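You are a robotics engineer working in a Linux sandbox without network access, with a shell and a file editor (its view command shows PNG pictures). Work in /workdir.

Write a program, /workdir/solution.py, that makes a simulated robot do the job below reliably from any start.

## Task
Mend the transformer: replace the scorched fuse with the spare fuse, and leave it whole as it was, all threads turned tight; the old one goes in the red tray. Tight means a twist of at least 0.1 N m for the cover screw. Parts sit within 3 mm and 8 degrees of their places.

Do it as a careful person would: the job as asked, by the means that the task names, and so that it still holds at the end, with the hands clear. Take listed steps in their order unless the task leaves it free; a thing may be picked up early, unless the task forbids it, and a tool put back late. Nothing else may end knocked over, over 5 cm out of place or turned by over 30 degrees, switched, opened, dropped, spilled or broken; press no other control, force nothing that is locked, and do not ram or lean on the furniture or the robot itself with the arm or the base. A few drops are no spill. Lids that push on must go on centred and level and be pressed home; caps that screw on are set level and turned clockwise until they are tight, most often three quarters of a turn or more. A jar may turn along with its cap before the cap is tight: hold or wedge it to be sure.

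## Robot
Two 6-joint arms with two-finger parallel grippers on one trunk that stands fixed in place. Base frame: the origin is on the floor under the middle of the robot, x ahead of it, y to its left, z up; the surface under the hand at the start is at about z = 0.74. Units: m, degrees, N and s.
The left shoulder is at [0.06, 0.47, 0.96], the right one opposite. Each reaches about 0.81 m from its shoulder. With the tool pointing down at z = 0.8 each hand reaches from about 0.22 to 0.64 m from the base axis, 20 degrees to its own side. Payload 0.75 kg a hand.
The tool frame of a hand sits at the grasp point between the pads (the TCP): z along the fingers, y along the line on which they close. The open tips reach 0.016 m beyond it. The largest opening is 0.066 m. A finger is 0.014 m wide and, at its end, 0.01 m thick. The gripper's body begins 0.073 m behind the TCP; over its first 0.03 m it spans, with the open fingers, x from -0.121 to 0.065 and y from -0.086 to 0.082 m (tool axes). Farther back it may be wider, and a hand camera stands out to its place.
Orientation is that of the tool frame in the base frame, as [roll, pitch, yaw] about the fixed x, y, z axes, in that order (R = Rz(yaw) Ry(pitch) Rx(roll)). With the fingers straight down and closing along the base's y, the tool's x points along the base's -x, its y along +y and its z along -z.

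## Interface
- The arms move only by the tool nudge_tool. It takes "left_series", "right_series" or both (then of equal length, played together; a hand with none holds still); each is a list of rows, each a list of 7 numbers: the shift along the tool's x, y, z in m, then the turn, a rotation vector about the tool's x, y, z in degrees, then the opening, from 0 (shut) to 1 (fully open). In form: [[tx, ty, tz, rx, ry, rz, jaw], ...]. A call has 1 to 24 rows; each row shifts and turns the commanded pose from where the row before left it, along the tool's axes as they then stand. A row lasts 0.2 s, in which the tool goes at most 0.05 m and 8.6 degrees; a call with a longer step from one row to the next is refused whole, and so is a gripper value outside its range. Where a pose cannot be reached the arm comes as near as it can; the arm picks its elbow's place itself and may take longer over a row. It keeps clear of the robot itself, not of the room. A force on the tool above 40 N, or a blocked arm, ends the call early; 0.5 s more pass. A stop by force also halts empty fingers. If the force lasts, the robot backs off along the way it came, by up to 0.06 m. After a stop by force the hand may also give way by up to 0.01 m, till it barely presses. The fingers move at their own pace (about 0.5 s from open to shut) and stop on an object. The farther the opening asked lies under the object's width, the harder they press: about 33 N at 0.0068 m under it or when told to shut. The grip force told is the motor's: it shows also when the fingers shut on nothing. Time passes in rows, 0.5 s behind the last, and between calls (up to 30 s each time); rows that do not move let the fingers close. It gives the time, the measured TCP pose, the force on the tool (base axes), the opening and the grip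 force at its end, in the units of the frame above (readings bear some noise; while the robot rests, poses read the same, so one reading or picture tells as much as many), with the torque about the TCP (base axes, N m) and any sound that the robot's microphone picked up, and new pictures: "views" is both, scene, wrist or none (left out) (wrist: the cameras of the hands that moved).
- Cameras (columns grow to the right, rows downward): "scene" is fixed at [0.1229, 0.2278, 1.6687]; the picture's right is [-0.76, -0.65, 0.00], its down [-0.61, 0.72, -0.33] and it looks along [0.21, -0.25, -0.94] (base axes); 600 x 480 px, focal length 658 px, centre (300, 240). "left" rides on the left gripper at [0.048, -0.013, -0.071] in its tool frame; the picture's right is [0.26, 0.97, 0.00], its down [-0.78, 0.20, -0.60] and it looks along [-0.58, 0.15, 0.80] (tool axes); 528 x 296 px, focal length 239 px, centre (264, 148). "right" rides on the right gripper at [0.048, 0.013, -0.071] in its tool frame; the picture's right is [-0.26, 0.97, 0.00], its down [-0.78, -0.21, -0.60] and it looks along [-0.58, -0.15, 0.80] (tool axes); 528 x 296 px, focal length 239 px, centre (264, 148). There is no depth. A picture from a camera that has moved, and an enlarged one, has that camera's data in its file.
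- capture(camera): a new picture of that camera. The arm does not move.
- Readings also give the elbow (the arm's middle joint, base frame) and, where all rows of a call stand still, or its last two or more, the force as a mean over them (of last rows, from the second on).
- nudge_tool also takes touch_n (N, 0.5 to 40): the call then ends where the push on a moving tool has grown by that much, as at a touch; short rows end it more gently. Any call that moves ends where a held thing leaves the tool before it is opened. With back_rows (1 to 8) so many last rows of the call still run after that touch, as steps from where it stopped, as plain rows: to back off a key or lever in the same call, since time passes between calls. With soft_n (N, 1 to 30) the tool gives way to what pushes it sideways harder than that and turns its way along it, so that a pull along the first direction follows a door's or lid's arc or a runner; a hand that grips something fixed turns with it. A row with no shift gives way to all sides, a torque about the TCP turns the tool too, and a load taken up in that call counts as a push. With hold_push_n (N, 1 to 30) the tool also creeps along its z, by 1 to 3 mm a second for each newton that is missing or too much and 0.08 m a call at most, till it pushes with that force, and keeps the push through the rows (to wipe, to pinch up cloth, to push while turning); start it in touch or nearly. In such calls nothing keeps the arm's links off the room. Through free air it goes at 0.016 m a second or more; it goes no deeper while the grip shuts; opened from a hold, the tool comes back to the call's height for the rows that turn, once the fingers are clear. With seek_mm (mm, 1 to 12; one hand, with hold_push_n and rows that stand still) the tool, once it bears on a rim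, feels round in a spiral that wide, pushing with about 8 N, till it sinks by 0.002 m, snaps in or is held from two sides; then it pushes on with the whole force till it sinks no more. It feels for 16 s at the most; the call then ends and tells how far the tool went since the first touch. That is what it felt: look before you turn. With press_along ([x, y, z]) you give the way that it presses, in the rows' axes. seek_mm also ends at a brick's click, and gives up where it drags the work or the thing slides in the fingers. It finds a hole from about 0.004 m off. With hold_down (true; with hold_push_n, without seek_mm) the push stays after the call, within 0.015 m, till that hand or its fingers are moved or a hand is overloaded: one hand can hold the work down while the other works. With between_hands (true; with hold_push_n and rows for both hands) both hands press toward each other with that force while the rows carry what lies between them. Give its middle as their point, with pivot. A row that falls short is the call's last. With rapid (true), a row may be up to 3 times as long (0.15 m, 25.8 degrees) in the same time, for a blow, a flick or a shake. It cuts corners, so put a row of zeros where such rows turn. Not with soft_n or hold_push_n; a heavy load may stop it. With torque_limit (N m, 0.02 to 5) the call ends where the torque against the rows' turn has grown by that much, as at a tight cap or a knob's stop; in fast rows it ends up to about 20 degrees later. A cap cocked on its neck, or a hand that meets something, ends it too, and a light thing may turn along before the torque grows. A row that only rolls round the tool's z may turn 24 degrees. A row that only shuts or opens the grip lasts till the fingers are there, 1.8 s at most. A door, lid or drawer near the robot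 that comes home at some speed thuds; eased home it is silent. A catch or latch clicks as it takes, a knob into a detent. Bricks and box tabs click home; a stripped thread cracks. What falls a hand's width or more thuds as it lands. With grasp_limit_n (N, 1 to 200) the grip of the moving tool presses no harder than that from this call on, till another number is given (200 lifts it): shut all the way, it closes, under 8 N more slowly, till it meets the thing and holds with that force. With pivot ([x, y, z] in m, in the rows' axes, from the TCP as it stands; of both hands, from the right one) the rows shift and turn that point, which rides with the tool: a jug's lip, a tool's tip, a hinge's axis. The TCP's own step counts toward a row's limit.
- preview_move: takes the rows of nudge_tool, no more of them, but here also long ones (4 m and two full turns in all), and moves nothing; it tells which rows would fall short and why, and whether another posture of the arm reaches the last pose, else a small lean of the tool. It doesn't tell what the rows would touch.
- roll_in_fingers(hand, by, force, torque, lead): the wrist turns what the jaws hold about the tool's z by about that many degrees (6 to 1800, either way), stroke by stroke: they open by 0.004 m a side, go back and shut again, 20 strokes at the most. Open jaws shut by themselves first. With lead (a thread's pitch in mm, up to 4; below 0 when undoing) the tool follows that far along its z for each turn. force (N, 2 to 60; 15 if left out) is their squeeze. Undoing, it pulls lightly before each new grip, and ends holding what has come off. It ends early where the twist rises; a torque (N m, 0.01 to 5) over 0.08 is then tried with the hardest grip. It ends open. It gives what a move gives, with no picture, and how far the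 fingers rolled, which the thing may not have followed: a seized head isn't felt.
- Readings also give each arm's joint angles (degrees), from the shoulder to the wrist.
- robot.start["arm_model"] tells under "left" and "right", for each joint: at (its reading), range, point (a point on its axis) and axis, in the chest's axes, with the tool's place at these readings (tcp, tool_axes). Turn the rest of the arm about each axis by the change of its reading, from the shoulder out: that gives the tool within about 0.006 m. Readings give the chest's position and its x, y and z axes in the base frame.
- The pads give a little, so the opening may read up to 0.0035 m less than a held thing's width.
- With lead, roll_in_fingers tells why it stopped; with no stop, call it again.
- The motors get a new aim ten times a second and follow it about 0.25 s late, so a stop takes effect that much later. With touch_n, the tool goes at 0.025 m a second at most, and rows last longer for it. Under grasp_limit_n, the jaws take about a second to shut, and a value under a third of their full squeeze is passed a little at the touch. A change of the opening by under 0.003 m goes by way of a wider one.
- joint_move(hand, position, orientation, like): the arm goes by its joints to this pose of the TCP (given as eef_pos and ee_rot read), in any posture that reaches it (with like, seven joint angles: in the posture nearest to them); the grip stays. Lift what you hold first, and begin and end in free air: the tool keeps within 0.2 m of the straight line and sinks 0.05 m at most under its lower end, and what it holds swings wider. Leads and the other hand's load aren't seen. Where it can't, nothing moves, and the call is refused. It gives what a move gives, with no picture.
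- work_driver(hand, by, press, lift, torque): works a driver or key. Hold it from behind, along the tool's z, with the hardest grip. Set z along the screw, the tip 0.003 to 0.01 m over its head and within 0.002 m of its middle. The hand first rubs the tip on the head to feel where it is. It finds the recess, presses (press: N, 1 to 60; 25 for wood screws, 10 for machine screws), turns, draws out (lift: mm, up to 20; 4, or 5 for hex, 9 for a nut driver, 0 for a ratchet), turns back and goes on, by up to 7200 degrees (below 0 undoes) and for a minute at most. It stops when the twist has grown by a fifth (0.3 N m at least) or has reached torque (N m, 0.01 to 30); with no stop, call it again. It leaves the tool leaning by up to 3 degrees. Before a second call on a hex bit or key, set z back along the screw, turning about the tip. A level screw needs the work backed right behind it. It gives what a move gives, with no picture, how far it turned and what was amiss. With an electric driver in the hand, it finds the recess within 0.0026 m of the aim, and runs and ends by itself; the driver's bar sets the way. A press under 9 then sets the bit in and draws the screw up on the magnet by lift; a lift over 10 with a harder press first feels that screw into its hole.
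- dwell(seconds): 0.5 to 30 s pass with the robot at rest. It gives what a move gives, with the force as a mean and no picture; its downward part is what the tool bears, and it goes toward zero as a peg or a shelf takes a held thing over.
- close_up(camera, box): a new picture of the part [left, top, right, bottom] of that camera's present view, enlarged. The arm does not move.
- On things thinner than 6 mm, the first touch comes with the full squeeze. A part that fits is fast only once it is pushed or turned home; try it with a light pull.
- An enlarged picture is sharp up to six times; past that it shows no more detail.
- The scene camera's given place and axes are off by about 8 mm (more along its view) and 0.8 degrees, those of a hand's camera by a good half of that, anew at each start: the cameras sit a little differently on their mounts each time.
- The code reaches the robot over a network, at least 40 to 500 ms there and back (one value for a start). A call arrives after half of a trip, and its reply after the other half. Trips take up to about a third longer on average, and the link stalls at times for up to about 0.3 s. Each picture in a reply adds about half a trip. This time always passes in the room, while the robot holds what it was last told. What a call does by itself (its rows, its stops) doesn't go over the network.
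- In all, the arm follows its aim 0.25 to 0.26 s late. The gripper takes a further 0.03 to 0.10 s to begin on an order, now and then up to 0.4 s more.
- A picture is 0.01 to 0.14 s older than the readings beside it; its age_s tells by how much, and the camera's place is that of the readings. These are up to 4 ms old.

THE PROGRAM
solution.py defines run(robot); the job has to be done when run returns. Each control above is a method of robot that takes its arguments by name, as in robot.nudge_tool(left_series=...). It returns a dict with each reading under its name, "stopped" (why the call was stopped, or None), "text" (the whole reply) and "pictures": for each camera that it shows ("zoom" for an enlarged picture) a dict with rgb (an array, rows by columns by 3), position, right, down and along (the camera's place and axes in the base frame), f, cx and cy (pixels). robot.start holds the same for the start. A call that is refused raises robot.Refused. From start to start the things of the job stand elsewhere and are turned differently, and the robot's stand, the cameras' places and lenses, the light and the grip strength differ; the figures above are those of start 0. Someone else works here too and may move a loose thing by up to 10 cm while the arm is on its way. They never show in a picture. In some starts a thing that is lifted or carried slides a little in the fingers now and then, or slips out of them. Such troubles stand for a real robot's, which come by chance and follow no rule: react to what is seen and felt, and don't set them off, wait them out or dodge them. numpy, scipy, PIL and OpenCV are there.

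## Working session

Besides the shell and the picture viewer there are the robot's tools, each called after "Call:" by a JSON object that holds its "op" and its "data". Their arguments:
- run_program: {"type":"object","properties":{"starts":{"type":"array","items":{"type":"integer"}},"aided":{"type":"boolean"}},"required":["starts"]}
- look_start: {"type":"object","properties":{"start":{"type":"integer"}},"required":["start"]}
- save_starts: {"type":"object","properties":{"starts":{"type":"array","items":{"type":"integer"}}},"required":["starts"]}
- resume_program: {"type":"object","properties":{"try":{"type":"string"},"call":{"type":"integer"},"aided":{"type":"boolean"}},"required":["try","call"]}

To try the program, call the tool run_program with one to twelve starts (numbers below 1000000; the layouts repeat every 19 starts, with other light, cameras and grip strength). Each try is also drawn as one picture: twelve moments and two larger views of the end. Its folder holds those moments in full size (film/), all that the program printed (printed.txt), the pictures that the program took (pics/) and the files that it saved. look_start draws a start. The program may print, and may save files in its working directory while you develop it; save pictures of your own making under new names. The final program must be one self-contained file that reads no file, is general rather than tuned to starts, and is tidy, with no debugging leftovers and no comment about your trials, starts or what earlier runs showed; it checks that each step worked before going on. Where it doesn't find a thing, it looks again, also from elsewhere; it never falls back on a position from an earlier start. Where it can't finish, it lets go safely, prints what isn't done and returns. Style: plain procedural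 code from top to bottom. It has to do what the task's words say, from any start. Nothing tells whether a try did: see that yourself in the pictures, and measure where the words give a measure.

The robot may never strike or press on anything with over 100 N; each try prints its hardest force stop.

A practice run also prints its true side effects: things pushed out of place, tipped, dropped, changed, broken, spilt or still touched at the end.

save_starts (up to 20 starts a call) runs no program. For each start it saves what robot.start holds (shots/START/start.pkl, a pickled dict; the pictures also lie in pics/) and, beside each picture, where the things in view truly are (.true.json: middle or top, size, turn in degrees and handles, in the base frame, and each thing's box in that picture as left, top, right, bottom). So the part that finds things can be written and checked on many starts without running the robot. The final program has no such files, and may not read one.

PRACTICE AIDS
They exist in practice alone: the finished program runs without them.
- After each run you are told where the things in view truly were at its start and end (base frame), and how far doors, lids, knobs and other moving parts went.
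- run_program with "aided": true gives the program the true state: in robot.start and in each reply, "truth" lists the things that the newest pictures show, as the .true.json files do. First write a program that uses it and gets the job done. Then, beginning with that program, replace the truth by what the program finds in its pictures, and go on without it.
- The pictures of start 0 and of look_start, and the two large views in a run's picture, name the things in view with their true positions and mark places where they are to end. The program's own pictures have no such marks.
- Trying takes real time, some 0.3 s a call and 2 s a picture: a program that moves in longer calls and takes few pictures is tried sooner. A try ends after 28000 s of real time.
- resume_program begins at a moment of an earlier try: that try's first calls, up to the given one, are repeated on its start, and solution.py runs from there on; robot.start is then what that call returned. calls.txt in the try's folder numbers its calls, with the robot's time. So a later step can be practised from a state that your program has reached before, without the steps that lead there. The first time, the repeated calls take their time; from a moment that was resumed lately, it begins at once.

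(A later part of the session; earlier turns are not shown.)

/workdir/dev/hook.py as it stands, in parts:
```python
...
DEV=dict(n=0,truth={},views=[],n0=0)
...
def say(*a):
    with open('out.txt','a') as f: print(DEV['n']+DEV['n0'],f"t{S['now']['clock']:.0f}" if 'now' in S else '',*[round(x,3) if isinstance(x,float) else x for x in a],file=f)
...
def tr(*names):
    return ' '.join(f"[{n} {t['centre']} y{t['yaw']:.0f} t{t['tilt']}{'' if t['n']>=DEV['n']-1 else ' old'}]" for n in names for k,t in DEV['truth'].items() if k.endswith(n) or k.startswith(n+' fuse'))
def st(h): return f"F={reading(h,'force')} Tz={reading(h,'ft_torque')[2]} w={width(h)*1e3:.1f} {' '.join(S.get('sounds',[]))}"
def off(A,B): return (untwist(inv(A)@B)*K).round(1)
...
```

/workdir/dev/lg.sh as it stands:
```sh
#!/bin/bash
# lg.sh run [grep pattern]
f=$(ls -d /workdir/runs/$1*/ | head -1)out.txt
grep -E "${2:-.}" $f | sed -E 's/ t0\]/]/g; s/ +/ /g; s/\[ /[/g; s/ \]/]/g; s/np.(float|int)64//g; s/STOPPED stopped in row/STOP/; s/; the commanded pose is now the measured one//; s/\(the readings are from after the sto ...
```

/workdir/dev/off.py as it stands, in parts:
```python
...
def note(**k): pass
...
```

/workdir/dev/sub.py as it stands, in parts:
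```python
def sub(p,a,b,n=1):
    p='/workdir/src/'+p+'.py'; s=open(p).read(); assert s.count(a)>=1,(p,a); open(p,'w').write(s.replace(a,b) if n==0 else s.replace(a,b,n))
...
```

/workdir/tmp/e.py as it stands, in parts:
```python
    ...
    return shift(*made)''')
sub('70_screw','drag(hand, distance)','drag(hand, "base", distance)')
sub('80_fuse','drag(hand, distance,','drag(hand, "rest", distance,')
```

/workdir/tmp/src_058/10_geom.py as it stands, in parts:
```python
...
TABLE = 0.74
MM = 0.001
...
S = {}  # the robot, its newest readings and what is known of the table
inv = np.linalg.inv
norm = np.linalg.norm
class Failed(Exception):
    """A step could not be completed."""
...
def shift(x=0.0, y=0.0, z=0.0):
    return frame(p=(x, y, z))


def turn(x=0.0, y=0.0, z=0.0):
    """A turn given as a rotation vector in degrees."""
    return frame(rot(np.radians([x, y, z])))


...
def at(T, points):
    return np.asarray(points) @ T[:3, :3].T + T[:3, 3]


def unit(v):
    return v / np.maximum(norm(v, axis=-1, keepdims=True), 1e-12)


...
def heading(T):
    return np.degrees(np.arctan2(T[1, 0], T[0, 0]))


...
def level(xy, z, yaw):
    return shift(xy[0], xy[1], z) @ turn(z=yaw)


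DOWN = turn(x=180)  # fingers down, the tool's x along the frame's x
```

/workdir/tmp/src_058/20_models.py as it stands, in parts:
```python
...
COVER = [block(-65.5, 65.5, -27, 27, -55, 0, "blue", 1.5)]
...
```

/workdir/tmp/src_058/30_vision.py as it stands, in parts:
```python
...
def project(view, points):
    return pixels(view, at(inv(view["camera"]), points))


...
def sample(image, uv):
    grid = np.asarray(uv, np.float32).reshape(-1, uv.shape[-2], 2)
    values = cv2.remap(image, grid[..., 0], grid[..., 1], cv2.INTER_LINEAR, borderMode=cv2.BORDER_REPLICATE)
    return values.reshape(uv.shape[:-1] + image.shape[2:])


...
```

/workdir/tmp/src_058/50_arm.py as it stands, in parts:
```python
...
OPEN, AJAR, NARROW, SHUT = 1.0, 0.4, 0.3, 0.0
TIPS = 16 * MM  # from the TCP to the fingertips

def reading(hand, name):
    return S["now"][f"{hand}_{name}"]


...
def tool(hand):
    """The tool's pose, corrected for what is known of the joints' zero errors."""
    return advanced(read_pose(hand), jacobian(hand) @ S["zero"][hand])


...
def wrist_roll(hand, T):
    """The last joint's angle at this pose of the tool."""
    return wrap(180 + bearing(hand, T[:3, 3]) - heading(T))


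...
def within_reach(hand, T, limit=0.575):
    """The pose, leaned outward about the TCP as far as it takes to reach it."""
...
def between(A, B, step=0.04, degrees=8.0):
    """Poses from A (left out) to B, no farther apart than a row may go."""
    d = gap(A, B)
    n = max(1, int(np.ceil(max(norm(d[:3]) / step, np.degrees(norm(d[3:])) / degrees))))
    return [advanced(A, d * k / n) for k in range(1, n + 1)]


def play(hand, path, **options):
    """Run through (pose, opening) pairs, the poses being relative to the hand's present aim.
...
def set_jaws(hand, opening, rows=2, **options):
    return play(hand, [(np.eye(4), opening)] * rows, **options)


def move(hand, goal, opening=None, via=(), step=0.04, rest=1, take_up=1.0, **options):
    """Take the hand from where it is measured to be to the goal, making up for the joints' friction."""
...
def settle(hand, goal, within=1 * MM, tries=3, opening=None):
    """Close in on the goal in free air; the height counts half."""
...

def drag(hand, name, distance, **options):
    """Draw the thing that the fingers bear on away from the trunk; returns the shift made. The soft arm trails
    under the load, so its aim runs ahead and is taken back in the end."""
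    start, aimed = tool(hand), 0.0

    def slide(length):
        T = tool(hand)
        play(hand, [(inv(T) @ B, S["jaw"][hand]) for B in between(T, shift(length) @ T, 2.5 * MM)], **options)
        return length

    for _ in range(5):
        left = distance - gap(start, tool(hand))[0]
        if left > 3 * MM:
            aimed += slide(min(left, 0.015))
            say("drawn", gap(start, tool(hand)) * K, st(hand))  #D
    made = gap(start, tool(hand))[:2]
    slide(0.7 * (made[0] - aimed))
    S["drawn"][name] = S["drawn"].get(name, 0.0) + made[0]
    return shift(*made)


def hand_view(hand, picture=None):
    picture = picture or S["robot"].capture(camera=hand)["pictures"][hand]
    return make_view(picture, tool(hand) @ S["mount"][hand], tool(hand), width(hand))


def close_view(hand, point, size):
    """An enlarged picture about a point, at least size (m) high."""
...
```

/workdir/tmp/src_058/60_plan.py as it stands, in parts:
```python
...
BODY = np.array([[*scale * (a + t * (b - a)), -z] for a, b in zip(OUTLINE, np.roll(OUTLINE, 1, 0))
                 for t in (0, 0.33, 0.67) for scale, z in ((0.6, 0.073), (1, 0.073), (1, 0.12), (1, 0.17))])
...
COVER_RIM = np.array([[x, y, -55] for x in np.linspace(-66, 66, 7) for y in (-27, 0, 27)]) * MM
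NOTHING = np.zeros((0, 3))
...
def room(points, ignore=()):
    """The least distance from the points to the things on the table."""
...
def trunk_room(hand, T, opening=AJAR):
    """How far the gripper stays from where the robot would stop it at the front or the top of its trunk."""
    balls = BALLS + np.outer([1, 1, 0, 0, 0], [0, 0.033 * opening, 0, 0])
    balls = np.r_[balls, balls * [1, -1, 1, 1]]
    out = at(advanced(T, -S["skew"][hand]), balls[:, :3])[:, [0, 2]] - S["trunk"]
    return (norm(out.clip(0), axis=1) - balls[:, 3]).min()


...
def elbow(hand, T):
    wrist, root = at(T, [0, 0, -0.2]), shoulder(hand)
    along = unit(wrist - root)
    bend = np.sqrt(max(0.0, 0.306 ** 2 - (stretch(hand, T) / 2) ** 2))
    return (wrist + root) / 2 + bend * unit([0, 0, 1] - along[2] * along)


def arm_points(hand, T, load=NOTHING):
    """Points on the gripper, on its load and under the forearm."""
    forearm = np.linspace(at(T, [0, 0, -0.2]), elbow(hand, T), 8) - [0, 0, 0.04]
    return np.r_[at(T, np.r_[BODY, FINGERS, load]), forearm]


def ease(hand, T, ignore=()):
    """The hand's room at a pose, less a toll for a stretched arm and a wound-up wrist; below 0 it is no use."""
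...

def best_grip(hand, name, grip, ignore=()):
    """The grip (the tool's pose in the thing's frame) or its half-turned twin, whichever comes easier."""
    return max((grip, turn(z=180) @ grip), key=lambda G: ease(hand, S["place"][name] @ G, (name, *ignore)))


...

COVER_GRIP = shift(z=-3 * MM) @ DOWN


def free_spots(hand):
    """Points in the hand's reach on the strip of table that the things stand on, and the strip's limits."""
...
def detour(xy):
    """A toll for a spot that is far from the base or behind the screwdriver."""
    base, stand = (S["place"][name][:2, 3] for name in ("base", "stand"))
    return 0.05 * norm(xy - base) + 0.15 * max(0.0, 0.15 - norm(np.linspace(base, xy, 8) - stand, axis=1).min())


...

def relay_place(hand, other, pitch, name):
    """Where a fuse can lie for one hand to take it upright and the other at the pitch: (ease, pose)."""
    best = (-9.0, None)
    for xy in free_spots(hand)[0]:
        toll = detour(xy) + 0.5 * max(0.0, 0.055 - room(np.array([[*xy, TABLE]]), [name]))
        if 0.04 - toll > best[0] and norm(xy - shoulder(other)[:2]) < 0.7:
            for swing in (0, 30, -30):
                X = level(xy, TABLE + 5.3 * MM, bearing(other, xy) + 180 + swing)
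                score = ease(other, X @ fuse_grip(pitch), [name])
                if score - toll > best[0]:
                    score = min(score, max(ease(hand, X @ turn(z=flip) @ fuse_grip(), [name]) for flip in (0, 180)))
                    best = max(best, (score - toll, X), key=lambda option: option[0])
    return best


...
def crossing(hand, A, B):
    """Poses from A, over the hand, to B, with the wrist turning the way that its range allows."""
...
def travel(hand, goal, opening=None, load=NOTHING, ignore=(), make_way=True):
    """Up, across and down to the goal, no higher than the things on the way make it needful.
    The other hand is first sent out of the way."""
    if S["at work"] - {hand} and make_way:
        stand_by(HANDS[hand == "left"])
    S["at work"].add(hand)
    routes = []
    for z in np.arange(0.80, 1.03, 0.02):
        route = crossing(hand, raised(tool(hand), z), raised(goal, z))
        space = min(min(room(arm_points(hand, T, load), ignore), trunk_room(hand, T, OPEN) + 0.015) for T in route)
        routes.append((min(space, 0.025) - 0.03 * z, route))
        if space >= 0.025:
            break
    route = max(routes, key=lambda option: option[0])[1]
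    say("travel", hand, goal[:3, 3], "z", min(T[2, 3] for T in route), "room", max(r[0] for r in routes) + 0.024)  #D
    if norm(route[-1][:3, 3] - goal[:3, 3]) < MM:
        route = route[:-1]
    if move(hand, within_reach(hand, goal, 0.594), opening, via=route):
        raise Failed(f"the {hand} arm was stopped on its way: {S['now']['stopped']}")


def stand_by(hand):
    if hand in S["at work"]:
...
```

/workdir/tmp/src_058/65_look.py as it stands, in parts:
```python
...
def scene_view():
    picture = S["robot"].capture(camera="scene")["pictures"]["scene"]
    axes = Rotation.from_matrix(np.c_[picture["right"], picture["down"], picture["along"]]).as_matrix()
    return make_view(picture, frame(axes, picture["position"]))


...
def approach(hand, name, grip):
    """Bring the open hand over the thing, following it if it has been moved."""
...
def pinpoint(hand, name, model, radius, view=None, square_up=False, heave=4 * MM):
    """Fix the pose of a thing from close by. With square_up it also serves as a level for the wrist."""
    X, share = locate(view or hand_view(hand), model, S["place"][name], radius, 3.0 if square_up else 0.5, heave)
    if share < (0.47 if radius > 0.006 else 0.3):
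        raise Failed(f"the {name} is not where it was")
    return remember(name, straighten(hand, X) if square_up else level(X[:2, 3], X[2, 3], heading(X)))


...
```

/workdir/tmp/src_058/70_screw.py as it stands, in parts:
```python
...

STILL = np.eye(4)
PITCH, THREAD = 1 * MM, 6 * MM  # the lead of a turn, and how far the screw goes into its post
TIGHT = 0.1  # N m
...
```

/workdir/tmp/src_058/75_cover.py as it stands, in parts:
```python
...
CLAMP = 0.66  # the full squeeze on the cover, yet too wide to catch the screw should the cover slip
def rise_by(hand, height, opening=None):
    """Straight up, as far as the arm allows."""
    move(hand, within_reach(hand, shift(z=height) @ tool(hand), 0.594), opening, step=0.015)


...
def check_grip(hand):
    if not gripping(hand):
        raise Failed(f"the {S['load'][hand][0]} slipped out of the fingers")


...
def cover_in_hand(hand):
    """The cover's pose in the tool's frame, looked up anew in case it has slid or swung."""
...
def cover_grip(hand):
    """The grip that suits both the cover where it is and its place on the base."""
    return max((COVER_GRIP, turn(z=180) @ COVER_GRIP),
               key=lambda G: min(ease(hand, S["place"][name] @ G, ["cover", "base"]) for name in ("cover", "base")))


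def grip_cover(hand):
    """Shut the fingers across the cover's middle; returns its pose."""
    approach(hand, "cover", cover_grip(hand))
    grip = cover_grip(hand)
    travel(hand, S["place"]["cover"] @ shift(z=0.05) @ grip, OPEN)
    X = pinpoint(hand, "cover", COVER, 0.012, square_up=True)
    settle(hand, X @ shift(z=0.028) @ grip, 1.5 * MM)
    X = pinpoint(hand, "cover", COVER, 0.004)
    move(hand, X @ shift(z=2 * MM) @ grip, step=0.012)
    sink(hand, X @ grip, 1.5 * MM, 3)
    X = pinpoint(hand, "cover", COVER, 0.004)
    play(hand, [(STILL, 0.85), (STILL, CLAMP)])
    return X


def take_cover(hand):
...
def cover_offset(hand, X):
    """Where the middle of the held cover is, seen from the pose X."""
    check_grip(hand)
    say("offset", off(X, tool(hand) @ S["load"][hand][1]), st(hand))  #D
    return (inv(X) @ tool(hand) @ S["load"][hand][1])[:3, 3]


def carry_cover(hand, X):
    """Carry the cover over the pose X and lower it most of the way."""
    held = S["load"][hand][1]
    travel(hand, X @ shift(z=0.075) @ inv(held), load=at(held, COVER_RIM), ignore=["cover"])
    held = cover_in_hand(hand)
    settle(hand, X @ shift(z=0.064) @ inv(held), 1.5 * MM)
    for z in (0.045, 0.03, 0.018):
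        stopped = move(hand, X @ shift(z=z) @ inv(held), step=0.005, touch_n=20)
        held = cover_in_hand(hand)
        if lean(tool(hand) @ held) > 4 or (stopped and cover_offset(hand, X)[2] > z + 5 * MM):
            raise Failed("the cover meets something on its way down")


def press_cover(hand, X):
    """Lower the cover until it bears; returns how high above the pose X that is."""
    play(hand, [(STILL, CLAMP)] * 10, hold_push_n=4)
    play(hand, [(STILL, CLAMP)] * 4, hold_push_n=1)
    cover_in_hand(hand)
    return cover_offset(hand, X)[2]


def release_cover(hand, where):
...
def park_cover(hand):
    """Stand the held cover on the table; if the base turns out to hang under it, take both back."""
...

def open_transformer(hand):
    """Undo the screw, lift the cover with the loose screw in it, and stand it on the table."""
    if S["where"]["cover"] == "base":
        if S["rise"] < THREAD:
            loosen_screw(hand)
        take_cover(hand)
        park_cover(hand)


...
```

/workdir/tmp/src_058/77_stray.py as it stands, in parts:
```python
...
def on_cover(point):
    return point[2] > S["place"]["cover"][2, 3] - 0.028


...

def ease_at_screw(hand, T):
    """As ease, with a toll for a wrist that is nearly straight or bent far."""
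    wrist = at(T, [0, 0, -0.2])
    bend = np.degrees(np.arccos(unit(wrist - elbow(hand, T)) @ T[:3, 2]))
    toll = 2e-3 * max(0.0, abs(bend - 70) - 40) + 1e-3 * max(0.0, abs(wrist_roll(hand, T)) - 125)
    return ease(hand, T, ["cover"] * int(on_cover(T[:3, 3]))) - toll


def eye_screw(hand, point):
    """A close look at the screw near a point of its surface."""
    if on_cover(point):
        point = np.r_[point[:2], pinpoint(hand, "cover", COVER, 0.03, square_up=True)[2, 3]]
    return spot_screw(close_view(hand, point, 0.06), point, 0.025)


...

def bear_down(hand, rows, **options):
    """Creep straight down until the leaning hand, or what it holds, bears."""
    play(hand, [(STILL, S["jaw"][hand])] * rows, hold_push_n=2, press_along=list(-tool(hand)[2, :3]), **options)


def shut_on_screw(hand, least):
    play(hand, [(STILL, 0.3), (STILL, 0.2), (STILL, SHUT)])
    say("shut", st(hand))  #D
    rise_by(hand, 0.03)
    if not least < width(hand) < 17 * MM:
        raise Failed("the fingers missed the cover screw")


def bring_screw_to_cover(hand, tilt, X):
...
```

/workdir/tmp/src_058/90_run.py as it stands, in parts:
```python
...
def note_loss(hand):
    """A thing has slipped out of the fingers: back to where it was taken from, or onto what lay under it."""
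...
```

```bash
cd /workdir && for s in 25 19 22; do dev/lg.sh 060_start$s 'DROP|TROUBLE' 150; done
```

```text
224 t396 DROP .02 .0 [.34 -.45] [cover [.337, -.451, .767] y-90] [screw [.337, -.453, .791] y71]
244 t421 DROP .04 .0 [.34 -.45] [cover [.355, -.45, .767] y-90] [screw [.401, -.469, .748] y-178 t180]
264 t446 DROP .088 .0 [.34 -.45] [cover [.337, -.451, .767] y-90] [screw [.401, -.469, .748] y-178 t180]
284 t470 DROP .088 .015 [.34 -.45] [cover [.254, -.441, .767] y-102 t90] [screw [.401, -.469, .748] y-178 t180]
169 t298 DROP .02 .0 [.36 .22] [cover [.345, .221, .767] y-88] [screw [.346, .221, .791] y32]
191 t322 DROP .04 .0 [.36 .22] [cover [.352, .22, .767] y-95] [screw [.353, .22, .791] y42]
214 t348 DROP .088 .0 [.36 .22] [cover [.364, .258, .767] y-104] [screw [.364, .258, .791] y3]
236 t373 DROP .088 .015 [.36 .22] [cover [.273, .248, .767] y-97 t90] [screw [.23, .267, .744] y7 t76]
168 t286 DROP .02 .0 [.32 -.29] [cover [.314, -.295, .767] y-100] [screw [.315, -.295, .791] y6]
188 t307 DROP .04 .0 [.32 -.29] [cover [.309, -.296, .767] y-100] [screw [.308, -.295, .791] y-10]
208 t328 DROP .088 .0 [.32 -.29] [cover [.31, -.294, .767] y-100] [screw [.31, -.293, .791] y-10]
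230 t352 DROP .088 .015 [.32 -.29] [cover [.337, -.304, .767] y-103] [screw [.337, -.304, .791] y-48]
250 t374 DROP .088 .038 [.32 -.29] [cover [.378, -.313, .767] y-106 t90] [screw [.357, -.24, .744] y-30 t76]
```

```bash
cd /workdir && grep -n 'load=' src/*.py; grep -n '"table"\|screw in doubt\|ease_at_screw' src/*.py | grep -v '^src/77' | cut -c1-150; grep -n -A14 '^def make_view' src/30_vision.py | cut -d- -f2-; grep -n -A6 '^def sample' src/30_vision.py | cut -d- -f2-; grep -n -A12 '^def find_base' src/80_fuse.py | cut -d- -f2-
```

```text
src/60_plan.py:65:def arm_points(hand, T, load=NOTHING):
src/60_plan.py:196:def travel(hand, goal, opening=None, load=NOTHING, ignore=(), make_way=True):
src/75_cover.py:84:    travel(hand, X @ shift(z=0.075) @ inv(held), load=at(held, COVER_RIM), ignore=["cover"])
src/90_run.py:6:    S.update(robot=robot, now=start, model=start["arm_model"], sounds=[], place={}, mount={}, load={}, ground={})
src/75_cover.py:117:    if press_cover(hand, spot) < 7 * MM or S["origin"]["cover"] == "table":
src/75_cover.py:118:        return release_cover(hand, "table")
src/75_cover.py:183:    if S["screw in doubt"]:
src/75_cover.py:185:    S["screw in doubt"] = True  # should this go wrong
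src/80_fuse.py:52:    S["ground"][hand] = X[2, 3] - {"table": 5.3, "rest": 24, "clips": 32}[S["where"][name]] * MM
src/80_fuse.py:150:            S["where"][name] = "table" if loose else home
src/80_fuse.py:168:    S["place"][name], S["where"][name], S["home"][name] = X, "table", "table"
src/80_fuse.py:189:    S["place"]["scorched"], S["where"]["scorched"] = level(T[:2, 3], TABLE + 5.3 * MM, 0), "table"
src/80_fuse.py:198:        if S["where"]["scorched"] == "table":
src/90_run.py:14:    S["at work"], S["screw in doubt"] = set(HANDS), False
src/90_run.py:36:    S["screw in doubt"] |= name == "cover"
src/90_run.py:43:        S["where"][name] = "table"
36:def make_view(picture, camera, tool=None, width=0.0):
    """A picture with its colours scaled so that the table is a grey of 1, and with the fingers masked."""
    view = dict(rgb=picture["rgb"], f=picture["f"], cx=picture["cx"], cy=picture["cy"], camera=camera, tool=tool)
    rgb = cv2.GaussianBlur(picture["rgb"].astype(np.float32), (0, 0), 0.8)
    few = rgb[::4, ::4].reshape(-1, 3)
    total = few.sum(1).clip(1)
    greyish = (abs(few[:, 0] - few[:, 2]) < 0.11 * total) & (total > 150) & (total < 690)
    colour = rgb / (np.median(few[greyish], 0) if greyish.sum() > 200 else np.float32(110))
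    view["colour"] = colour
    view["traits"] = np.dstack([0.7 * colour[..., 0] + 0.3 * colour[..., 1] - colour[..., 2], 0.6 * colour.mean(2)])
    hidden = np.zeros(rgb.shape[:2], np.uint8)
    if tool is not None:
        for side in (1, -1):
            fill_hull(hidden, project(view, at(tool, finger_tip(width, side, 62))))
    view["hidden"] = cv2.dilate(hidden, np.ones((7, 7), np.uint8))
26:def sample(image, uv):
    grid = np.asarray(uv, np.float32).reshape(-1, uv.shape[-2], 2)
    values = cv2.remap(image, grid[..., 0], grid[..., 1], cv2.INTER_LINEAR, borderMode=cv2.BORDER_REPLICATE)
    return values.reshape(uv.shape[:-1] + image.shape[2:])


def fill_hull(mask, uv):
13:def find_base(hand):
    """Fix the pose of the open base; it shows which end of the transformer is which."""
    grip = best_grip(hand, "base", COVER_GRIP)
    travel(hand, within_reach(hand, S["place"]["base"] @ shift(z=0.06) @ grip @ shift(x=0.04)), OPEN)
    view = hand_view(hand)
    X, share = max((locate(view, BASE, S["place"]["base"] @ turn(z=flip), 0.02, tilt=2) for flip in (0, 180)),
                   key=lambda f: f[1])
    if share < 0.45:
        survey(["base"])
        approach(hand, "base", seat_grip(hand))
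    else:
        remember("base", X)
    travel(hand, S["place"]["base"] @ shift(z=0.05) @ seat_grip(hand), OPEN)
```

```bash
cd /workdir && python3 - <<'E'
import sys,re,glob; sys.path.insert(0,'dev')
from sub import *
# planning
sub('60_plan','''def travel(hand, goal, opening=None, load=NOTHING, ignore=(), make_way=True):''','''def clearance(hand, T, load, ignore):
    return min(room(arm_points(hand, T, load), ignore), trunk_room(hand, T, OPEN) + 0.015)


def go_by(hand, route, goal, opening=None):
    if move(hand, goal, opening, via=route):
        raise Failed(f"the {hand} arm was stopped on its way: {S['now']['stopped']}")


def skim(hand, goal, load, ignore):
    """Across to the goal at its own height, rising only where things are in the way, and ending over it if need be."""
    corners = crossing(hand, shift(z=goal[2, 3] - tool(hand)[2, 3]) @ tool(hand), goal)
    poses = corners[:1] + [T for A, B in zip(corners, corners[1:]) for T in between(A, B, 0.013, 4)]
    lifts = [max(np.arange(0, 0.15, 0.005),
                 key=lambda z: min(clearance(hand, shift(z=z) @ T, load, ignore), 0.02) - 0.1 * z) for T in poses]
    route = [within_reach(hand, shift(z=max(lifts[max(0, i - 1):i + 2])) @ T, 0.59) for i, T in enumerate(poses)]
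    say("skim", goal[:3, 3], (np.array(lifts) * 1e3).round().astype(int))  #D
    go_by(hand, route[:-1], route[-1])


def travel(hand, goal, opening=None, ignore=(), make_way=True):''')
sub('60_plan','''        space = min(min(room(arm_points(hand, T, load), ignore), trunk_room(hand, T, OPEN) + 0.015) for T in route)''',
'''        space = min(clearance(hand, T, NOTHING, ignore) for T in route)''')
sub('60_plan','''    if move(hand, within_reach(hand, goal, 0.594), opening, via=route):
        raise Failed(f"the {hand} arm was stopped on its way: {S['now']['stopped']}")


def stand_by''','''    go_by(hand, route, within_reach(hand, goal, 0.594), opening)


def stand_by''')
s=open('src/60_plan.py').read().replace('corners = crossing','stations = crossing').replace('corners[:1] + [T for A, B in zip(corners, corners[1:])','stations[:1] + [T for A, B in zip(stations, stations[1:])'); open('src/60_plan.py','w').write(s)
# ease_leaning moves to the planning part
s=open('src/77_stray.py').read()
a=s.index('def ease_at_screw'); b=s.index('def eye_screw')
s=s[:a]+'''def ease_at_screw(hand, T):
    return ease_leaning(hand, T, ["cover"] * int(on_cover(T[:3, 3])))


'''+s[b:]
a=s.index('def bear_down'); b=s.index('def shut_on_screw'); bear=s[a:b]; s=s[:a]+s[b:]
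open('src/77_stray.py','w').write(s)
sub('50_arm','def drag(hand',bear+'def drag(hand')
sub('50_arm','play(hand, [(STILL, S["jaw"][hand])] * rows, hold','play(hand, [(STILL, S["jaw"][hand])] * rows, hold')
sub('70_screw','STILL = np.eye(4)\n','')
sub('50_arm','TIPS = 16 * MM','STILL = np.eye(4)\nTIPS = 16 * MM')
sub('50_arm','[(np.eye(4), opening)] * rows','[(STILL, opening)] * rows')
sub('60_plan','def best_grip(','''def ease_leaning(hand, T, ignore):
    """As ease, with a toll for a wrist that is nearly straight or bent far."""
    bend = np.degrees(np.arccos(unit(at(T, [0, 0, -0.2]) - elbow(hand, T)) @ T[:3, 2]))
    toll = 2e-3 * max(0.0, abs(bend - 70) - 40) + 1e-3 * max(0.0, abs(wrist_roll(hand, T)) - 125)
    return ease(hand, T, ignore) - toll


def best_grip(''')
sub('60_plan','def relay_place(','''def rolling_place(hand, grip):
    """Where the held cover can be rolled over sideways, with room for it to land and for the leaning hand."""
    spots, near, far = free_spots(hand)

    def rating(X):
        body = at(X @ ROLLED @ grip, BODY)
        swept = np.r_[at(X, COVER_RIM), at(X @ shift(y=0.06), COVER_RIM), body[body[:, 2] < TABLE + 0.05]]
        inside = min(swept[:, 0].min() - near + 0.04, far + 0.04 - swept[:, 0].max(), 0.55 - abs(swept[:, 1]).max())
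        space = min(inside, room(swept, ["cover"]), ease(hand, X @ grip, ["cover"]))
        return min(space, ease_leaning(hand, X @ ROLLED @ grip, ["cover"])) - detour(X[:2, 3])

    X = max((level(xy, TABLE + 55 * MM, yaw) for xy in spots[::3] for yaw in range(0, 360, 20)), key=rating)
    say("rolling place", rating(X), X[:3, 3], heading(X), wrist_roll(hand, X @ grip))  #D
    if rating(X) < -0.025:
        raise Failed("there is no room to roll the cover over")
    return X


def relay_place(''')
sub('60_plan','COVER_GRIP = shift(z=-3 * MM) @ DOWN\n','''COVER_GRIP = shift(z=-3 * MM) @ DOWN
ROLLED = shift(0, 27 * MM, -55 * MM) @ turn(x=-58) @ shift(0, -27 * MM, 55 * MM)  # the cover, just past its balance
''')
# the cover
sub('75_cover','X = pinpoint(hand, "cover", COVER, 0.012, square_up=True)\n    settle','X = pinpoint(hand, "cover", COVER, 0.012, square_up=S["where"]["cover"] != "fallen")\n    settle')
sub('75_cover','''    rise_by(hand, 0.03)
    check_grip(hand)
    rise_by(hand, 0.037)
    cover_in_hand(hand)
''','''    for height in (0.03, 0.037) if S["origin"]["cover"] == "base" else (0.018,):
        rise_by(hand, height)
        check_grip(hand)
    cover_in_hand(hand)
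''')
sub('75_cover','''    """Carry the cover over the pose X and lower it most of the way."""
    held = S["load"][hand][1]
    travel(hand, X @ shift(z=0.075) @ inv(held), load=at(held, COVER_RIM), ignore=["cover"])
    held = cover_in_hand(hand)
    settle(hand, X @ shift(z=0.064) @ inv(held), 1.5 * MM)
    for z in (0.045, 0.03, 0.018):
''','''    """Carry the cover over the pose X and lower it most of the way. It is kept low, as a long fall would topple it."""
    held = S["load"][hand][1]
    skim(hand, X @ shift(z=0.022) @ inv(held), at(held, COVER_RIM), ["cover"])
    held = cover_in_hand(hand)
    height = np.clip(cover_offset(hand, X)[2], 0.02, 0.064)
    settle(hand, X @ shift(z=height) @ inv(held), 1.5 * MM)
    for z in [z for z in (0.045, 0.03, 0.018) if z < height]:
''')
sub('75_cover','''    if press_cover(hand, spot) < 7 * MM or S["origin"]["cover"] == "table":
        return release_cover(hand, "table")
''','''    if any(press_cover(hand, spot) < 7 * MM for _ in range(2)) or S["origin"]["cover"] != "base":
        return release_cover(hand, "fallen" if S["origin"]["cover"] == "fallen" else "table")
''')
sub('75_cover','''def open_transformer(hand):
    """Undo the screw, lift the cover with the loose screw in it, and stand it on the table."""
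''','''def cover_upright(hand):
    """Whether the face that is up has the hole, or the screw, in its middle."""
    approach(hand, "cover", cover_grip(hand))
    travel(hand, within_reach(hand, S["place"]["cover"] @ shift(z=0.05) @ cover_grip(hand) @ shift(x=0.02)), OPEN)
    X = pinpoint(hand, "cover", COVER, 0.012)
    view = close_view(hand, X[:3, 3], 0.04)
    grid = np.mgrid[-14:14.5:0.5, -14:14.5:0.5, 0:1].reshape(3, -1).T * MM
    shade = np.log(sample(view["colour"], project(view, at(X, grid))) + 0.1)
    odd = norm(shade - np.median(shade, 0), axis=1) > 0.5
    say("upright", odd[norm(grid, axis=1) < 7 * MM].mean(), odd[norm(grid, axis=1) > 11 * MM].mean(), tr("cover", "screw")); note(model=COVER, X=X)  #D
    return odd[norm(grid, axis=1) < 7 * MM].mean() > 0.08 + odd[norm(grid, axis=1) > 11 * MM].mean()


def roll_cover(hand):
    """Lean the held cover sideways on its edge and let it fall over onto its next face."""
    spot = rolling_place(hand, inv(S["load"][hand][1]))
    spot[2, 3] = S["seat height"] - 5 * MM
    carry_cover(hand, spot)
    go_by(hand, [], shift(z=0.022) @ spot @ ROLLED @ inv(S["load"][hand][1]))
    check_grip(hand)
    say("leaning", off(spot @ ROLLED, tool(hand) @ S["load"][hand][1]), reading(hand, "joint angles"))  #D
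    bear_down(hand, 14)
    hand_view(hand); say("borne", off(spot @ ROLLED, tool(hand) @ S["load"][hand][1]), st(hand), tr("cover"))  #D
    del S["load"][hand]
    S["place"]["cover"], S["where"]["cover"] = spot @ shift(y=55 * MM), "fallen"
    play(hand, [(STILL, 0.9), (STILL, OPEN)] + [(shift(z=-z * MM), OPEN) for z in (0, 4, 8, 12, 16, 20, 30, 50)])
    rise_by(hand, 0.04)


def recover_cover(hand):
    """See how a fallen cover lies. Unless it is back on the base, roll it until it is upright and park it."""
    for _ in range(8):
        upright = cover_upright(hand)
        if upright and norm(S["place"]["cover"][:2, 3] - S["place"]["base"][:2, 3]) < 0.018:
            S["where"]["cover"] = "base"
            return
        take_cover(hand)
        if upright:
            park_cover(hand)
            S["where"]["cover"] = "table"
            return
        roll_cover(hand)
    raise Failed("the cover does not come upright")


def open_transformer(hand):
    """Undo the screw, lift the cover with the loose screw in it, and stand it on the table."""
    if S["where"]["cover"] == "fallen":
        recover_cover(hand)
''')
sub('90_run','''    S["screw in doubt"] |= name == "cover"
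    if name == "cover" and norm(X[:2, 3] - S["place"]["base"][:2, 3]) < 0.015:
        S["where"][name] = "base"
''','''    if name == "cover":
        S["where"][name], S["screw in doubt"] = "fallen", True
''')
E
cat > dev/g13.py <<'E'
def _topple(hand):
    home=S['place']['cover'].copy()
    for k in range(4):
        take_cover(hand)
        held=S['load'][hand][1]; v=0.02
        T=level(home[:2,3],home[2,3]+.08,heading(S['place']['cover']))@inv(held)
        d=S['place']['cover'][:3,1]; d=d*np.sign(d[0])
        move(hand,shift(z=.06)@tool(hand)); move(hand,shift(*-d*v*2.5)@T)
        A=tool(hand)
        play(hand,[(inv(A)@shift(*d*v*i)@A,CLAMP if i<2 else OPEN) for i in range(1,6)])
        note_loss(hand); set_jaws(hand,OPEN); rise_by(hand,0.05); hand_view(hand); scene_view()
        say('DROP',tr('cover','screw'))
        t=[t for k,t in DEV['truth'].items() if k.endswith('cover')][0]
        if t['tilt']>20: return
def _rec(hand): open_transformer(hand); say('RECOVERED',tr('cover','screw'))
STEPS=STEPS[:2]+[(_topple,'drops'),(_rec,'rec')]
E
./mk.sh dev/g13.py dev/main.py; grep -n -A12 'def note_loss' src/90_run.py | cut -d- -f2-
```

```text
32:def note_loss(hand):
    """A thing has slipped out of the fingers: back to where it was taken from, or onto what lay under it."""
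    name, held = S["load"].pop(hand)
    X = tool(hand) @ held
    if name == "cover":
        S["where"][name], S["screw in doubt"] = "fallen", True
    elif norm(X[:2, 3] - S["place"][name][:2, 3]) < 0.015:
        S["where"][name] = S["origin"][name]
        return
    else:
        S["where"][name] = "table"
    S["place"][name] = level(X[:2, 3], THINGS[name]["z"], heading(X))
```

Call:
{"op": "run_program", "data": {"starts": [25,19,22,30], "aided": true}}

```text
start 25: the program ran to its end; ended at 1352 s after 661 calls; force stops 0; side effects: none; picture: runs/061_start25/film.png
truly, at the start (base frame, m): transformer base middle [0.356, -0.281, 0.768], turned -75.0 degrees; blue transformer cover middle [0.353, -0.268, 0.772], turned -75.0 degrees; spare fuse middle [0.402, 0.047, 0.764], turned -105.0 degrees; cover screw middle [0.353, -0.268, 0.796], turned -75.0 degrees; red tray top [0.451, -0.096, 0.744], turned -19.0 degrees; wooden fuse rest middle [0.398, 0.03, 0.751], turned -105.0 degrees; orange screwdriver middle [0.506, -0.328, 0.85], turned -71.0 degrees; red tray middle [0.451, -0.096, 0.752], turned -19.0 degrees; wooden tool stand middle [0.504, -0.323, 0.773], turned -65.0 degrees
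truly, at the end (base frame, m): transformer base middle [0.359, -0.285, 0.768], turned -75.0 degrees; blue transformer cover middle [0.348, -0.424, 0.779], turned 52.0 degrees; spare fuse middle [0.402, 0.047, 0.764], turned -105.0 degrees; cover screw middle [0.495, -0.52, 0.744], turned -6.0 degrees; scorched fuse middle [0.365, -0.307, 0.772], turned -75.0 degrees; red tray top [0.451, -0.096, 0.744], turned -19.0 degrees; orange screwdriver middle [0.506, -0.328, 0.85], turned -71.0 degrees; wooden tool stand middle [0.504, -0.323, 0.773], turned -65.0 degrees; brown mailer right inner wall middle [0.395, 0.581, 0.741], turned to 0.0 degrees (shut 90.0, open 0.0); brown mailer right wall top middle [0.395, 0.62, 0.741], turned to 0.0 degrees (shut 90.0, open 0.0); brown mailer right front ear middle [0.298, 0.672, 0.741], turned to -0.0 degrees (shut 90.0, open 0.0)
truly, parts that move: brown mailer right inner wall turns from 90 (shut) to 0 (open) degrees: 0 at the start, 0 to 0 on the way, 0 at the end; brown mailer right wall top turns from 90 (shut) to 0 (open) degrees: 0 at the start, 0 to 0 on the way, 0 at the end; brown mailer right front ear turns from 90 (shut) to 0 (open) degrees: -0 at the start, -0 to -0 on the way, -0 at the end
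_rec: cannot get a good look at the cover
_rec: cannot get a good look at the cover
_rec: cannot get a good look at the cover
_rec: cannot get a good look at the cover
_rec: cannot get a good look at the cover
_rec: cannot get a good look at the cover
Not done: rec

start 19: the program ran to its end; ended at 411 s after 275 calls; force stops 0; side effects: none; picture: runs/061_start19/film.png
truly, at the start (base frame, m): transformer base middle [0.259, -0.012, 0.768], turned -103.0 degrees; blue transformer cover middle [0.262, 0.002, 0.772], turned -103.0 degrees; spare fuse middle [0.212, 0.216, 0.764], turned -86.0 degrees; cover screw middle [0.262, 0.002, 0.796], turned -103.0 degrees; red tray top [0.369, -0.012, 0.744], turned 95.0 degrees; orange screwdriver middle [0.416, -0.214, 0.85], turned -70.0 degrees; wooden tool stand middle [0.414, -0.21, 0.773], turned -65.0 degrees; red tray middle [0.369, -0.012, 0.752], turned 95.0 degrees; wooden fuse rest middle [0.214, 0.198, 0.751], turned -86.0 degrees; transformer leaflet middle [0.616, 0.048, 0.873], turned -91.0 degrees
truly, at the end (base frame, m): transformer base middle [0.259, -0.013, 0.768], turned -104.0 degrees; blue transformer cover middle [0.354, 0.221, 0.767], turned -82.0 degrees; spare fuse middle [0.212, 0.216, 0.764], turned -86.0 degrees; cover screw middle [0.353, 0.221, 0.791], turned 59.0 degrees; scorched fuse middle [0.253, -0.035, 0.772], turned -104.0 degrees; red tray top [0.369, -0.012, 0.744], turned 95.0 degrees; orange screwdriver middle [0.416, -0.214, 0.85], turned -70.0 degrees; wooden fuse rest middle [0.214, 0.198, 0.751], turned -86.0 degrees; wooden tool stand middle [0.414, -0.21, 0.773], turned -65.0 degrees

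start 22: the program ran to its end; ended at 474 s after 314 calls; force stops 0; side effects: none; picture: runs/061_start22/film.png
truly, at the start (base frame, m): transformer base middle [0.349, -0.131, 0.768], turned -126.0 degrees; blue transformer cover middle [0.357, -0.12, 0.772], turned -126.0 degrees; spare fuse middle [0.291, 0.144, 0.764], turned -82.0 degrees; cover screw middle [0.357, -0.12, 0.796], turned -126.0 degrees; red tray top [0.392, 0.099, 0.744], turned -173.0 degrees; orange screwdriver middle [0.461, -0.312, 0.85], turned -128.0 degrees; red tray middle [0.392, 0.099, 0.752], turned -173.0 degrees; wooden fuse rest middle [0.294, 0.127, 0.751], turned -82.0 degrees; wooden tool stand middle [0.465, -0.307, 0.773], turned -122.0 degrees; transformer leaflet middle [0.66, -0.127, 0.873], turned -97.0 degrees
truly, at the end (base frame, m): transformer base middle [0.351, -0.128, 0.768], turned -125.0 degrees; blue transformer cover middle [0.305, -0.295, 0.767], turned -109.0 degrees; spare fuse middle [0.291, 0.144, 0.764], turned -82.0 degrees; cover screw middle [0.305, -0.296, 0.791], turned -2.0 degrees; scorched fuse middle [0.337, -0.147, 0.772], turned -125.0 degrees; red tray top [0.392, 0.099, 0.744], turned -173.0 degrees; orange screwdriver middle [0.461, -0.312, 0.85], turned -128.0 degrees; wooden tool stand middle [0.465, -0.307, 0.773], turned -122.0 degrees; wooden fuse rest middle [0.294, 0.127, 0.751], turned -82.0 degrees; red tray middle [0.392, 0.099, 0.752], turned -173.0 degrees; cream cord switch middle [0.47, 0.6, 0.748], turned -20.0 degrees

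start 30: the program ran to its end; ended at 2459 s after 1111 calls; force stops 0; side effects: none; picture: runs/061_start30/film.png
truly, at the start (base frame, m): transformer base middle [0.451, -0.101, 0.768], turned -116.0 degrees; blue transformer cover middle [0.457, -0.089, 0.772], turned -116.0 degrees; spare fuse middle [0.34, 0.084, 0.764], turned -98.0 degrees; cover screw middle [0.457, -0.089, 0.796], turned -116.0 degrees; red tray top [0.321, -0.056, 0.744], turned 91.0 degrees; orange screwdriver middle [0.464, -0.275, 0.85], turned -129.0 degrees; wooden tool stand middle [0.467, -0.271, 0.773], turned -123.0 degrees; wooden fuse rest middle [0.339, 0.066, 0.751], turned -98.0 degrees; red tray middle [0.321, -0.056, 0.752], turned 91.0 degrees; transformer leaflet middle [0.695, -0.025, 0.873], turned -73.0 degrees
truly, at the end (base frame, m): transformer base middle [0.444, -0.104, 0.768], turned -118.0 degrees; blue transformer cover middle [0.317, -0.415, 0.767], turned 81.0 degrees; spare fuse middle [0.34, 0.084, 0.764], turned -98.0 degrees; cover screw middle [0.424, -0.249, 0.744], turned 32.0 degrees; scorched fuse middle [0.434, -0.124, 0.772], turned -118.0 degrees; red tray top [0.321, -0.056, 0.744], turned 91.0 degrees; orange screwdriver middle [0.464, -0.275, 0.85], turned -129.0 degrees; wooden tool stand middle [0.467, -0.271, 0.773], turned -123.0 degrees; wooden fuse rest middle [0.339, 0.066, 0.751], turned -98.0 degrees; red tray middle [0.321, -0.056, 0.752], turned 91.0 degrees
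_rec: the cover is not where it was
_rec: the right arm was stopped on its way: stopped in row 14 (right hand): the held thing left the tool; the commanded pose is now the measured one
_rec: the cover slipped out of the fingers
_rec: the right arm was stopped on its way: stopped in row 19 (right hand): the held thing left the tool; the commanded pose is now the measured one
_rec: the right arm was stopped on its way: stopped in row 9 (right hand): the held thing left the tool; the commanded pose is now the measured one
_rec: the cover does not come upright
Not done: rec
```

```bash
cd /workdir && for s in 25 19 22 30; do echo == $s; dev/lg.sh 061_start$s 'DROP|TROUBLE|upright|rolling|leaning|borne|RECOV|SHORT|EXC|STOP' 175 | sed -E 's/Tz=[^ ]* //; s/\[screw.*//; s/\[spare.*//' | head -16; done; dev/lg.sh 061_start19 skim 200 | head -3
```

```text
== 25
218 t378 DROP [cover [.303, -.458, .767] y-93] 
241 t406 DROP [cover [.297, -.452, .767] y-94] 
263 t433 DROP [cover [.301, -.467, .767] y-101] 
285 t459 DROP [cover [.451, -.474, .767] y-86 t180] 
293 t473 upright .09 .307 [cover [.451, -.474, .767] y-86 t180] 
308 t492 rolling place -.004 [.33 -.41 .8] -120.0 -47.29
320 t534 leaning [4.7 -16.1 7.3 -.2 .3 -1.4] [-6.9, 44.7, .0, 92.2, 21.5, 98.8, -72.8]
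322 t537 borne [4.5 -7.6 2. -.7 .3 -1.4] F=[-6.0, .4, 3.7] w=53.1 [cover [.352, -.425, .785] y57 t122]
381 t677 TROUBLE _rec cannot get a good look at the cover [cover [.348, -.424, .779] y52 t136] [base [.359, -.285, .768] y-75] 
437 t813 TROUBLE _rec cannot get a good look at the cover [cover [.348, -.424, .779] y52 t136] [base [.359, -.285, .768] y-75] 
493 t946 TROUBLE _rec cannot get a good look at the cover [cover [.348, -.424, .779] y52 t136] [base [.359, -.285, .768] y-75] 
549 t1082 TROUBLE _rec cannot get a good look at the cover [cover [.348, -.424, .779] y52 t136] [base [.359, -.285, .768] y-75] 
605 t1217 TROUBLE _rec cannot get a good look at the cover [cover [.348, -.424, .779] y52 t136] [base [.359, -.285, .768] y-75] 
661 t1352 TROUBLE _rec cannot get a good look at the cover [cover [.348, -.424, .779] y52 t136] [base [.359, -.285, .768] y-75] 
== 19
167 t286 DROP [cover [.311, .228, .767] y-86] 
190 t310 DROP [cover [.296, .215, .767] y-91] 
214 t336 DROP [cover [.347, .237, .767] y-98] 
238 t363 DROP [cover [.317, .221, .767] y-97] 
245 t370 upright .606 .0 [cover [.317, .221, .767] y-97] 
272 t405 RECOVERED [cover [.354, .221, .767] y-82] 
== 22
173 t290 DROP [cover [.298, -.277, .767] y-105] 
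196 t313 DROP [cover [.269, -.263, .767] y-97] 
232 t359 DROP [cover [.272, -.259, .767] y-82] 
267 t404 DROP [cover [.296, -.289, .767] y-79] 
286 t434 upright .599 .0 [cover [.296, -.289, .767] y-79] 
311 t469 RECOVERED [cover [.305, -.295, .767] y-109] 
== 30
169 t314 DROP [cover [.282, -.195, .767] y-102] 
204 t365 DROP [cover [.316, -.219, .767] y-107 t90] 
211 t373 upright .0 .0 [cover [.316, -.219, .767] y-107 t90] 
225 t390 rolling place .007 [.32 -.41 .8] -100.0 113.477
234 t424 leaning [-.9 -16.2 9.5 .1 .1 -.3] [3.2, 46.7, .0, 87.1, 9.1, 103.6, 100.1]
236 t428 borne [-1. -7.9 3.9 -.2 .1 -.4] F=[-8.1, -.8, 3.7] w=54.5 [cover [.346, -.42, .785] y83 t31]
257 t470 upright .0 .0 [cover [.31, -.415, .767] y82 t90] 
270 t485 rolling place .001 [.34 -.2 .8] 180.0 -135.686
279 t532 SHORT right row 4 (row 4: joint 6 at its end (1 is at the shoulder); short by .006 m and 7.0 degrees) [33.2, 16.4, .0, 124.4, 33.6, 32.4, -174.4] [.3362, -.2185, .811
279 t532 leaning [-3.4 -43. -22.1 39. .8 -.8] [33.2, 16.4, .0, 124.4, 33.6, 32.4, -174.4]
280 t535 SHORT right row 12 (row 12: joint 6 at its end (1 is at the shoulder); short by .0 m and .0 degrees) [33.2, 16.4, .0, 124.7, 34.4, 30.9, -174.4] [.3389, -.2179, .8109
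281 t535 borne [-6.1 -42.9 -22.8 38.6 2.2 -1.1] F=[1.7, 1.8, 1.6] w=54.4 [cover [.337, -.207, .784] y0 t70]
290 t548 upright .0 .0 [cover [.335, -.206, .767] y0 t90] 
304 t566 rolling place .011 [.32 -.41 .8] -100.0 110.537
313 t619 leaning [-2.7 -16.4 9.2 .3 -.3 .3] [1.8, 46.5, .0, 87.5, 8.1, 103.9, 98.0]
315 t623 borne [-2.3 -7.9 3.4 -.4 -.4 .3] F=[-7.2, .0, 3.3] w=54.4 [cover [.345, -.432, .786] y82 t31]
134 t241 skim [.36 .22 .81] [65 65 65 65 65 65 65 65 65 65 65 65 65 65 65 65 60 0 0 0 0 0]
259 t384 skim [.36 .22 .81] [0 0 0 0 0 0 0]
```

```bash
cd /workdir && ls src dev tmp | head -100 && wc -l src/* && diff -r src tmp/src_058 | wc -l
```

```text
dev:
a1.py
a10.py
a11.py
a12.py
a2.py
a20.py
a21.py
a22.py
a3.py
a4.py
a5.py
a6.py
a7.py
a8.py
a9.py
b1.py
b2.py
b3.py
b4.py
b5.py
base0.py
check.py
ctl.py
ctl2.py
e1.py
e10.py
e2.py
e3.py
e4.py
e5.py
e6.py
e7.py
e8.py
e9.py
f1.py
f2.py
f3.py
f4.py
f5.py
f6.py
f7.py
f8.py
fing.py
g1.py
g10.py
g12.py
g13.py
g2.py
g3.py
g4.py
g5.py
g6.py
g7.py
g8.py
g9.py
h1.py
h2.py
h3.py
h4.py
hook.py
kin.py
lg.sh
lib.py
lint.py
main.py
mfit.py
models.py
mont.py
mv.py
norm.py
off.py
pk.sh
sc1.py
sc2.py
sc3.py
sc4.py
sc5.py
sd.py
sub.py
sv.py
util.py
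vis0.py
vis1.py
vis2.py

src:
10_geom.py
20_models.py
30_vision.py
40_detect.py
50_arm.py
60_plan.py
65_look.py
70_screw.py
75_cover.py
77_stray.py
80_fuse.py
90_run.py

    86 src/10_geom.py
    66 src/20_models.py
   225 src/30_vision.py
    91 src/40_detect.py
   233 src/50_arm.py
   273 src/60_plan.py
   176 src/65_look.py
   174 src/70_screw.py
   263 src/75_cover.py
   223 src/77_stray.py
   330 src/80_fuse.py
   107 src/90_run.py
  2247 total
185
```

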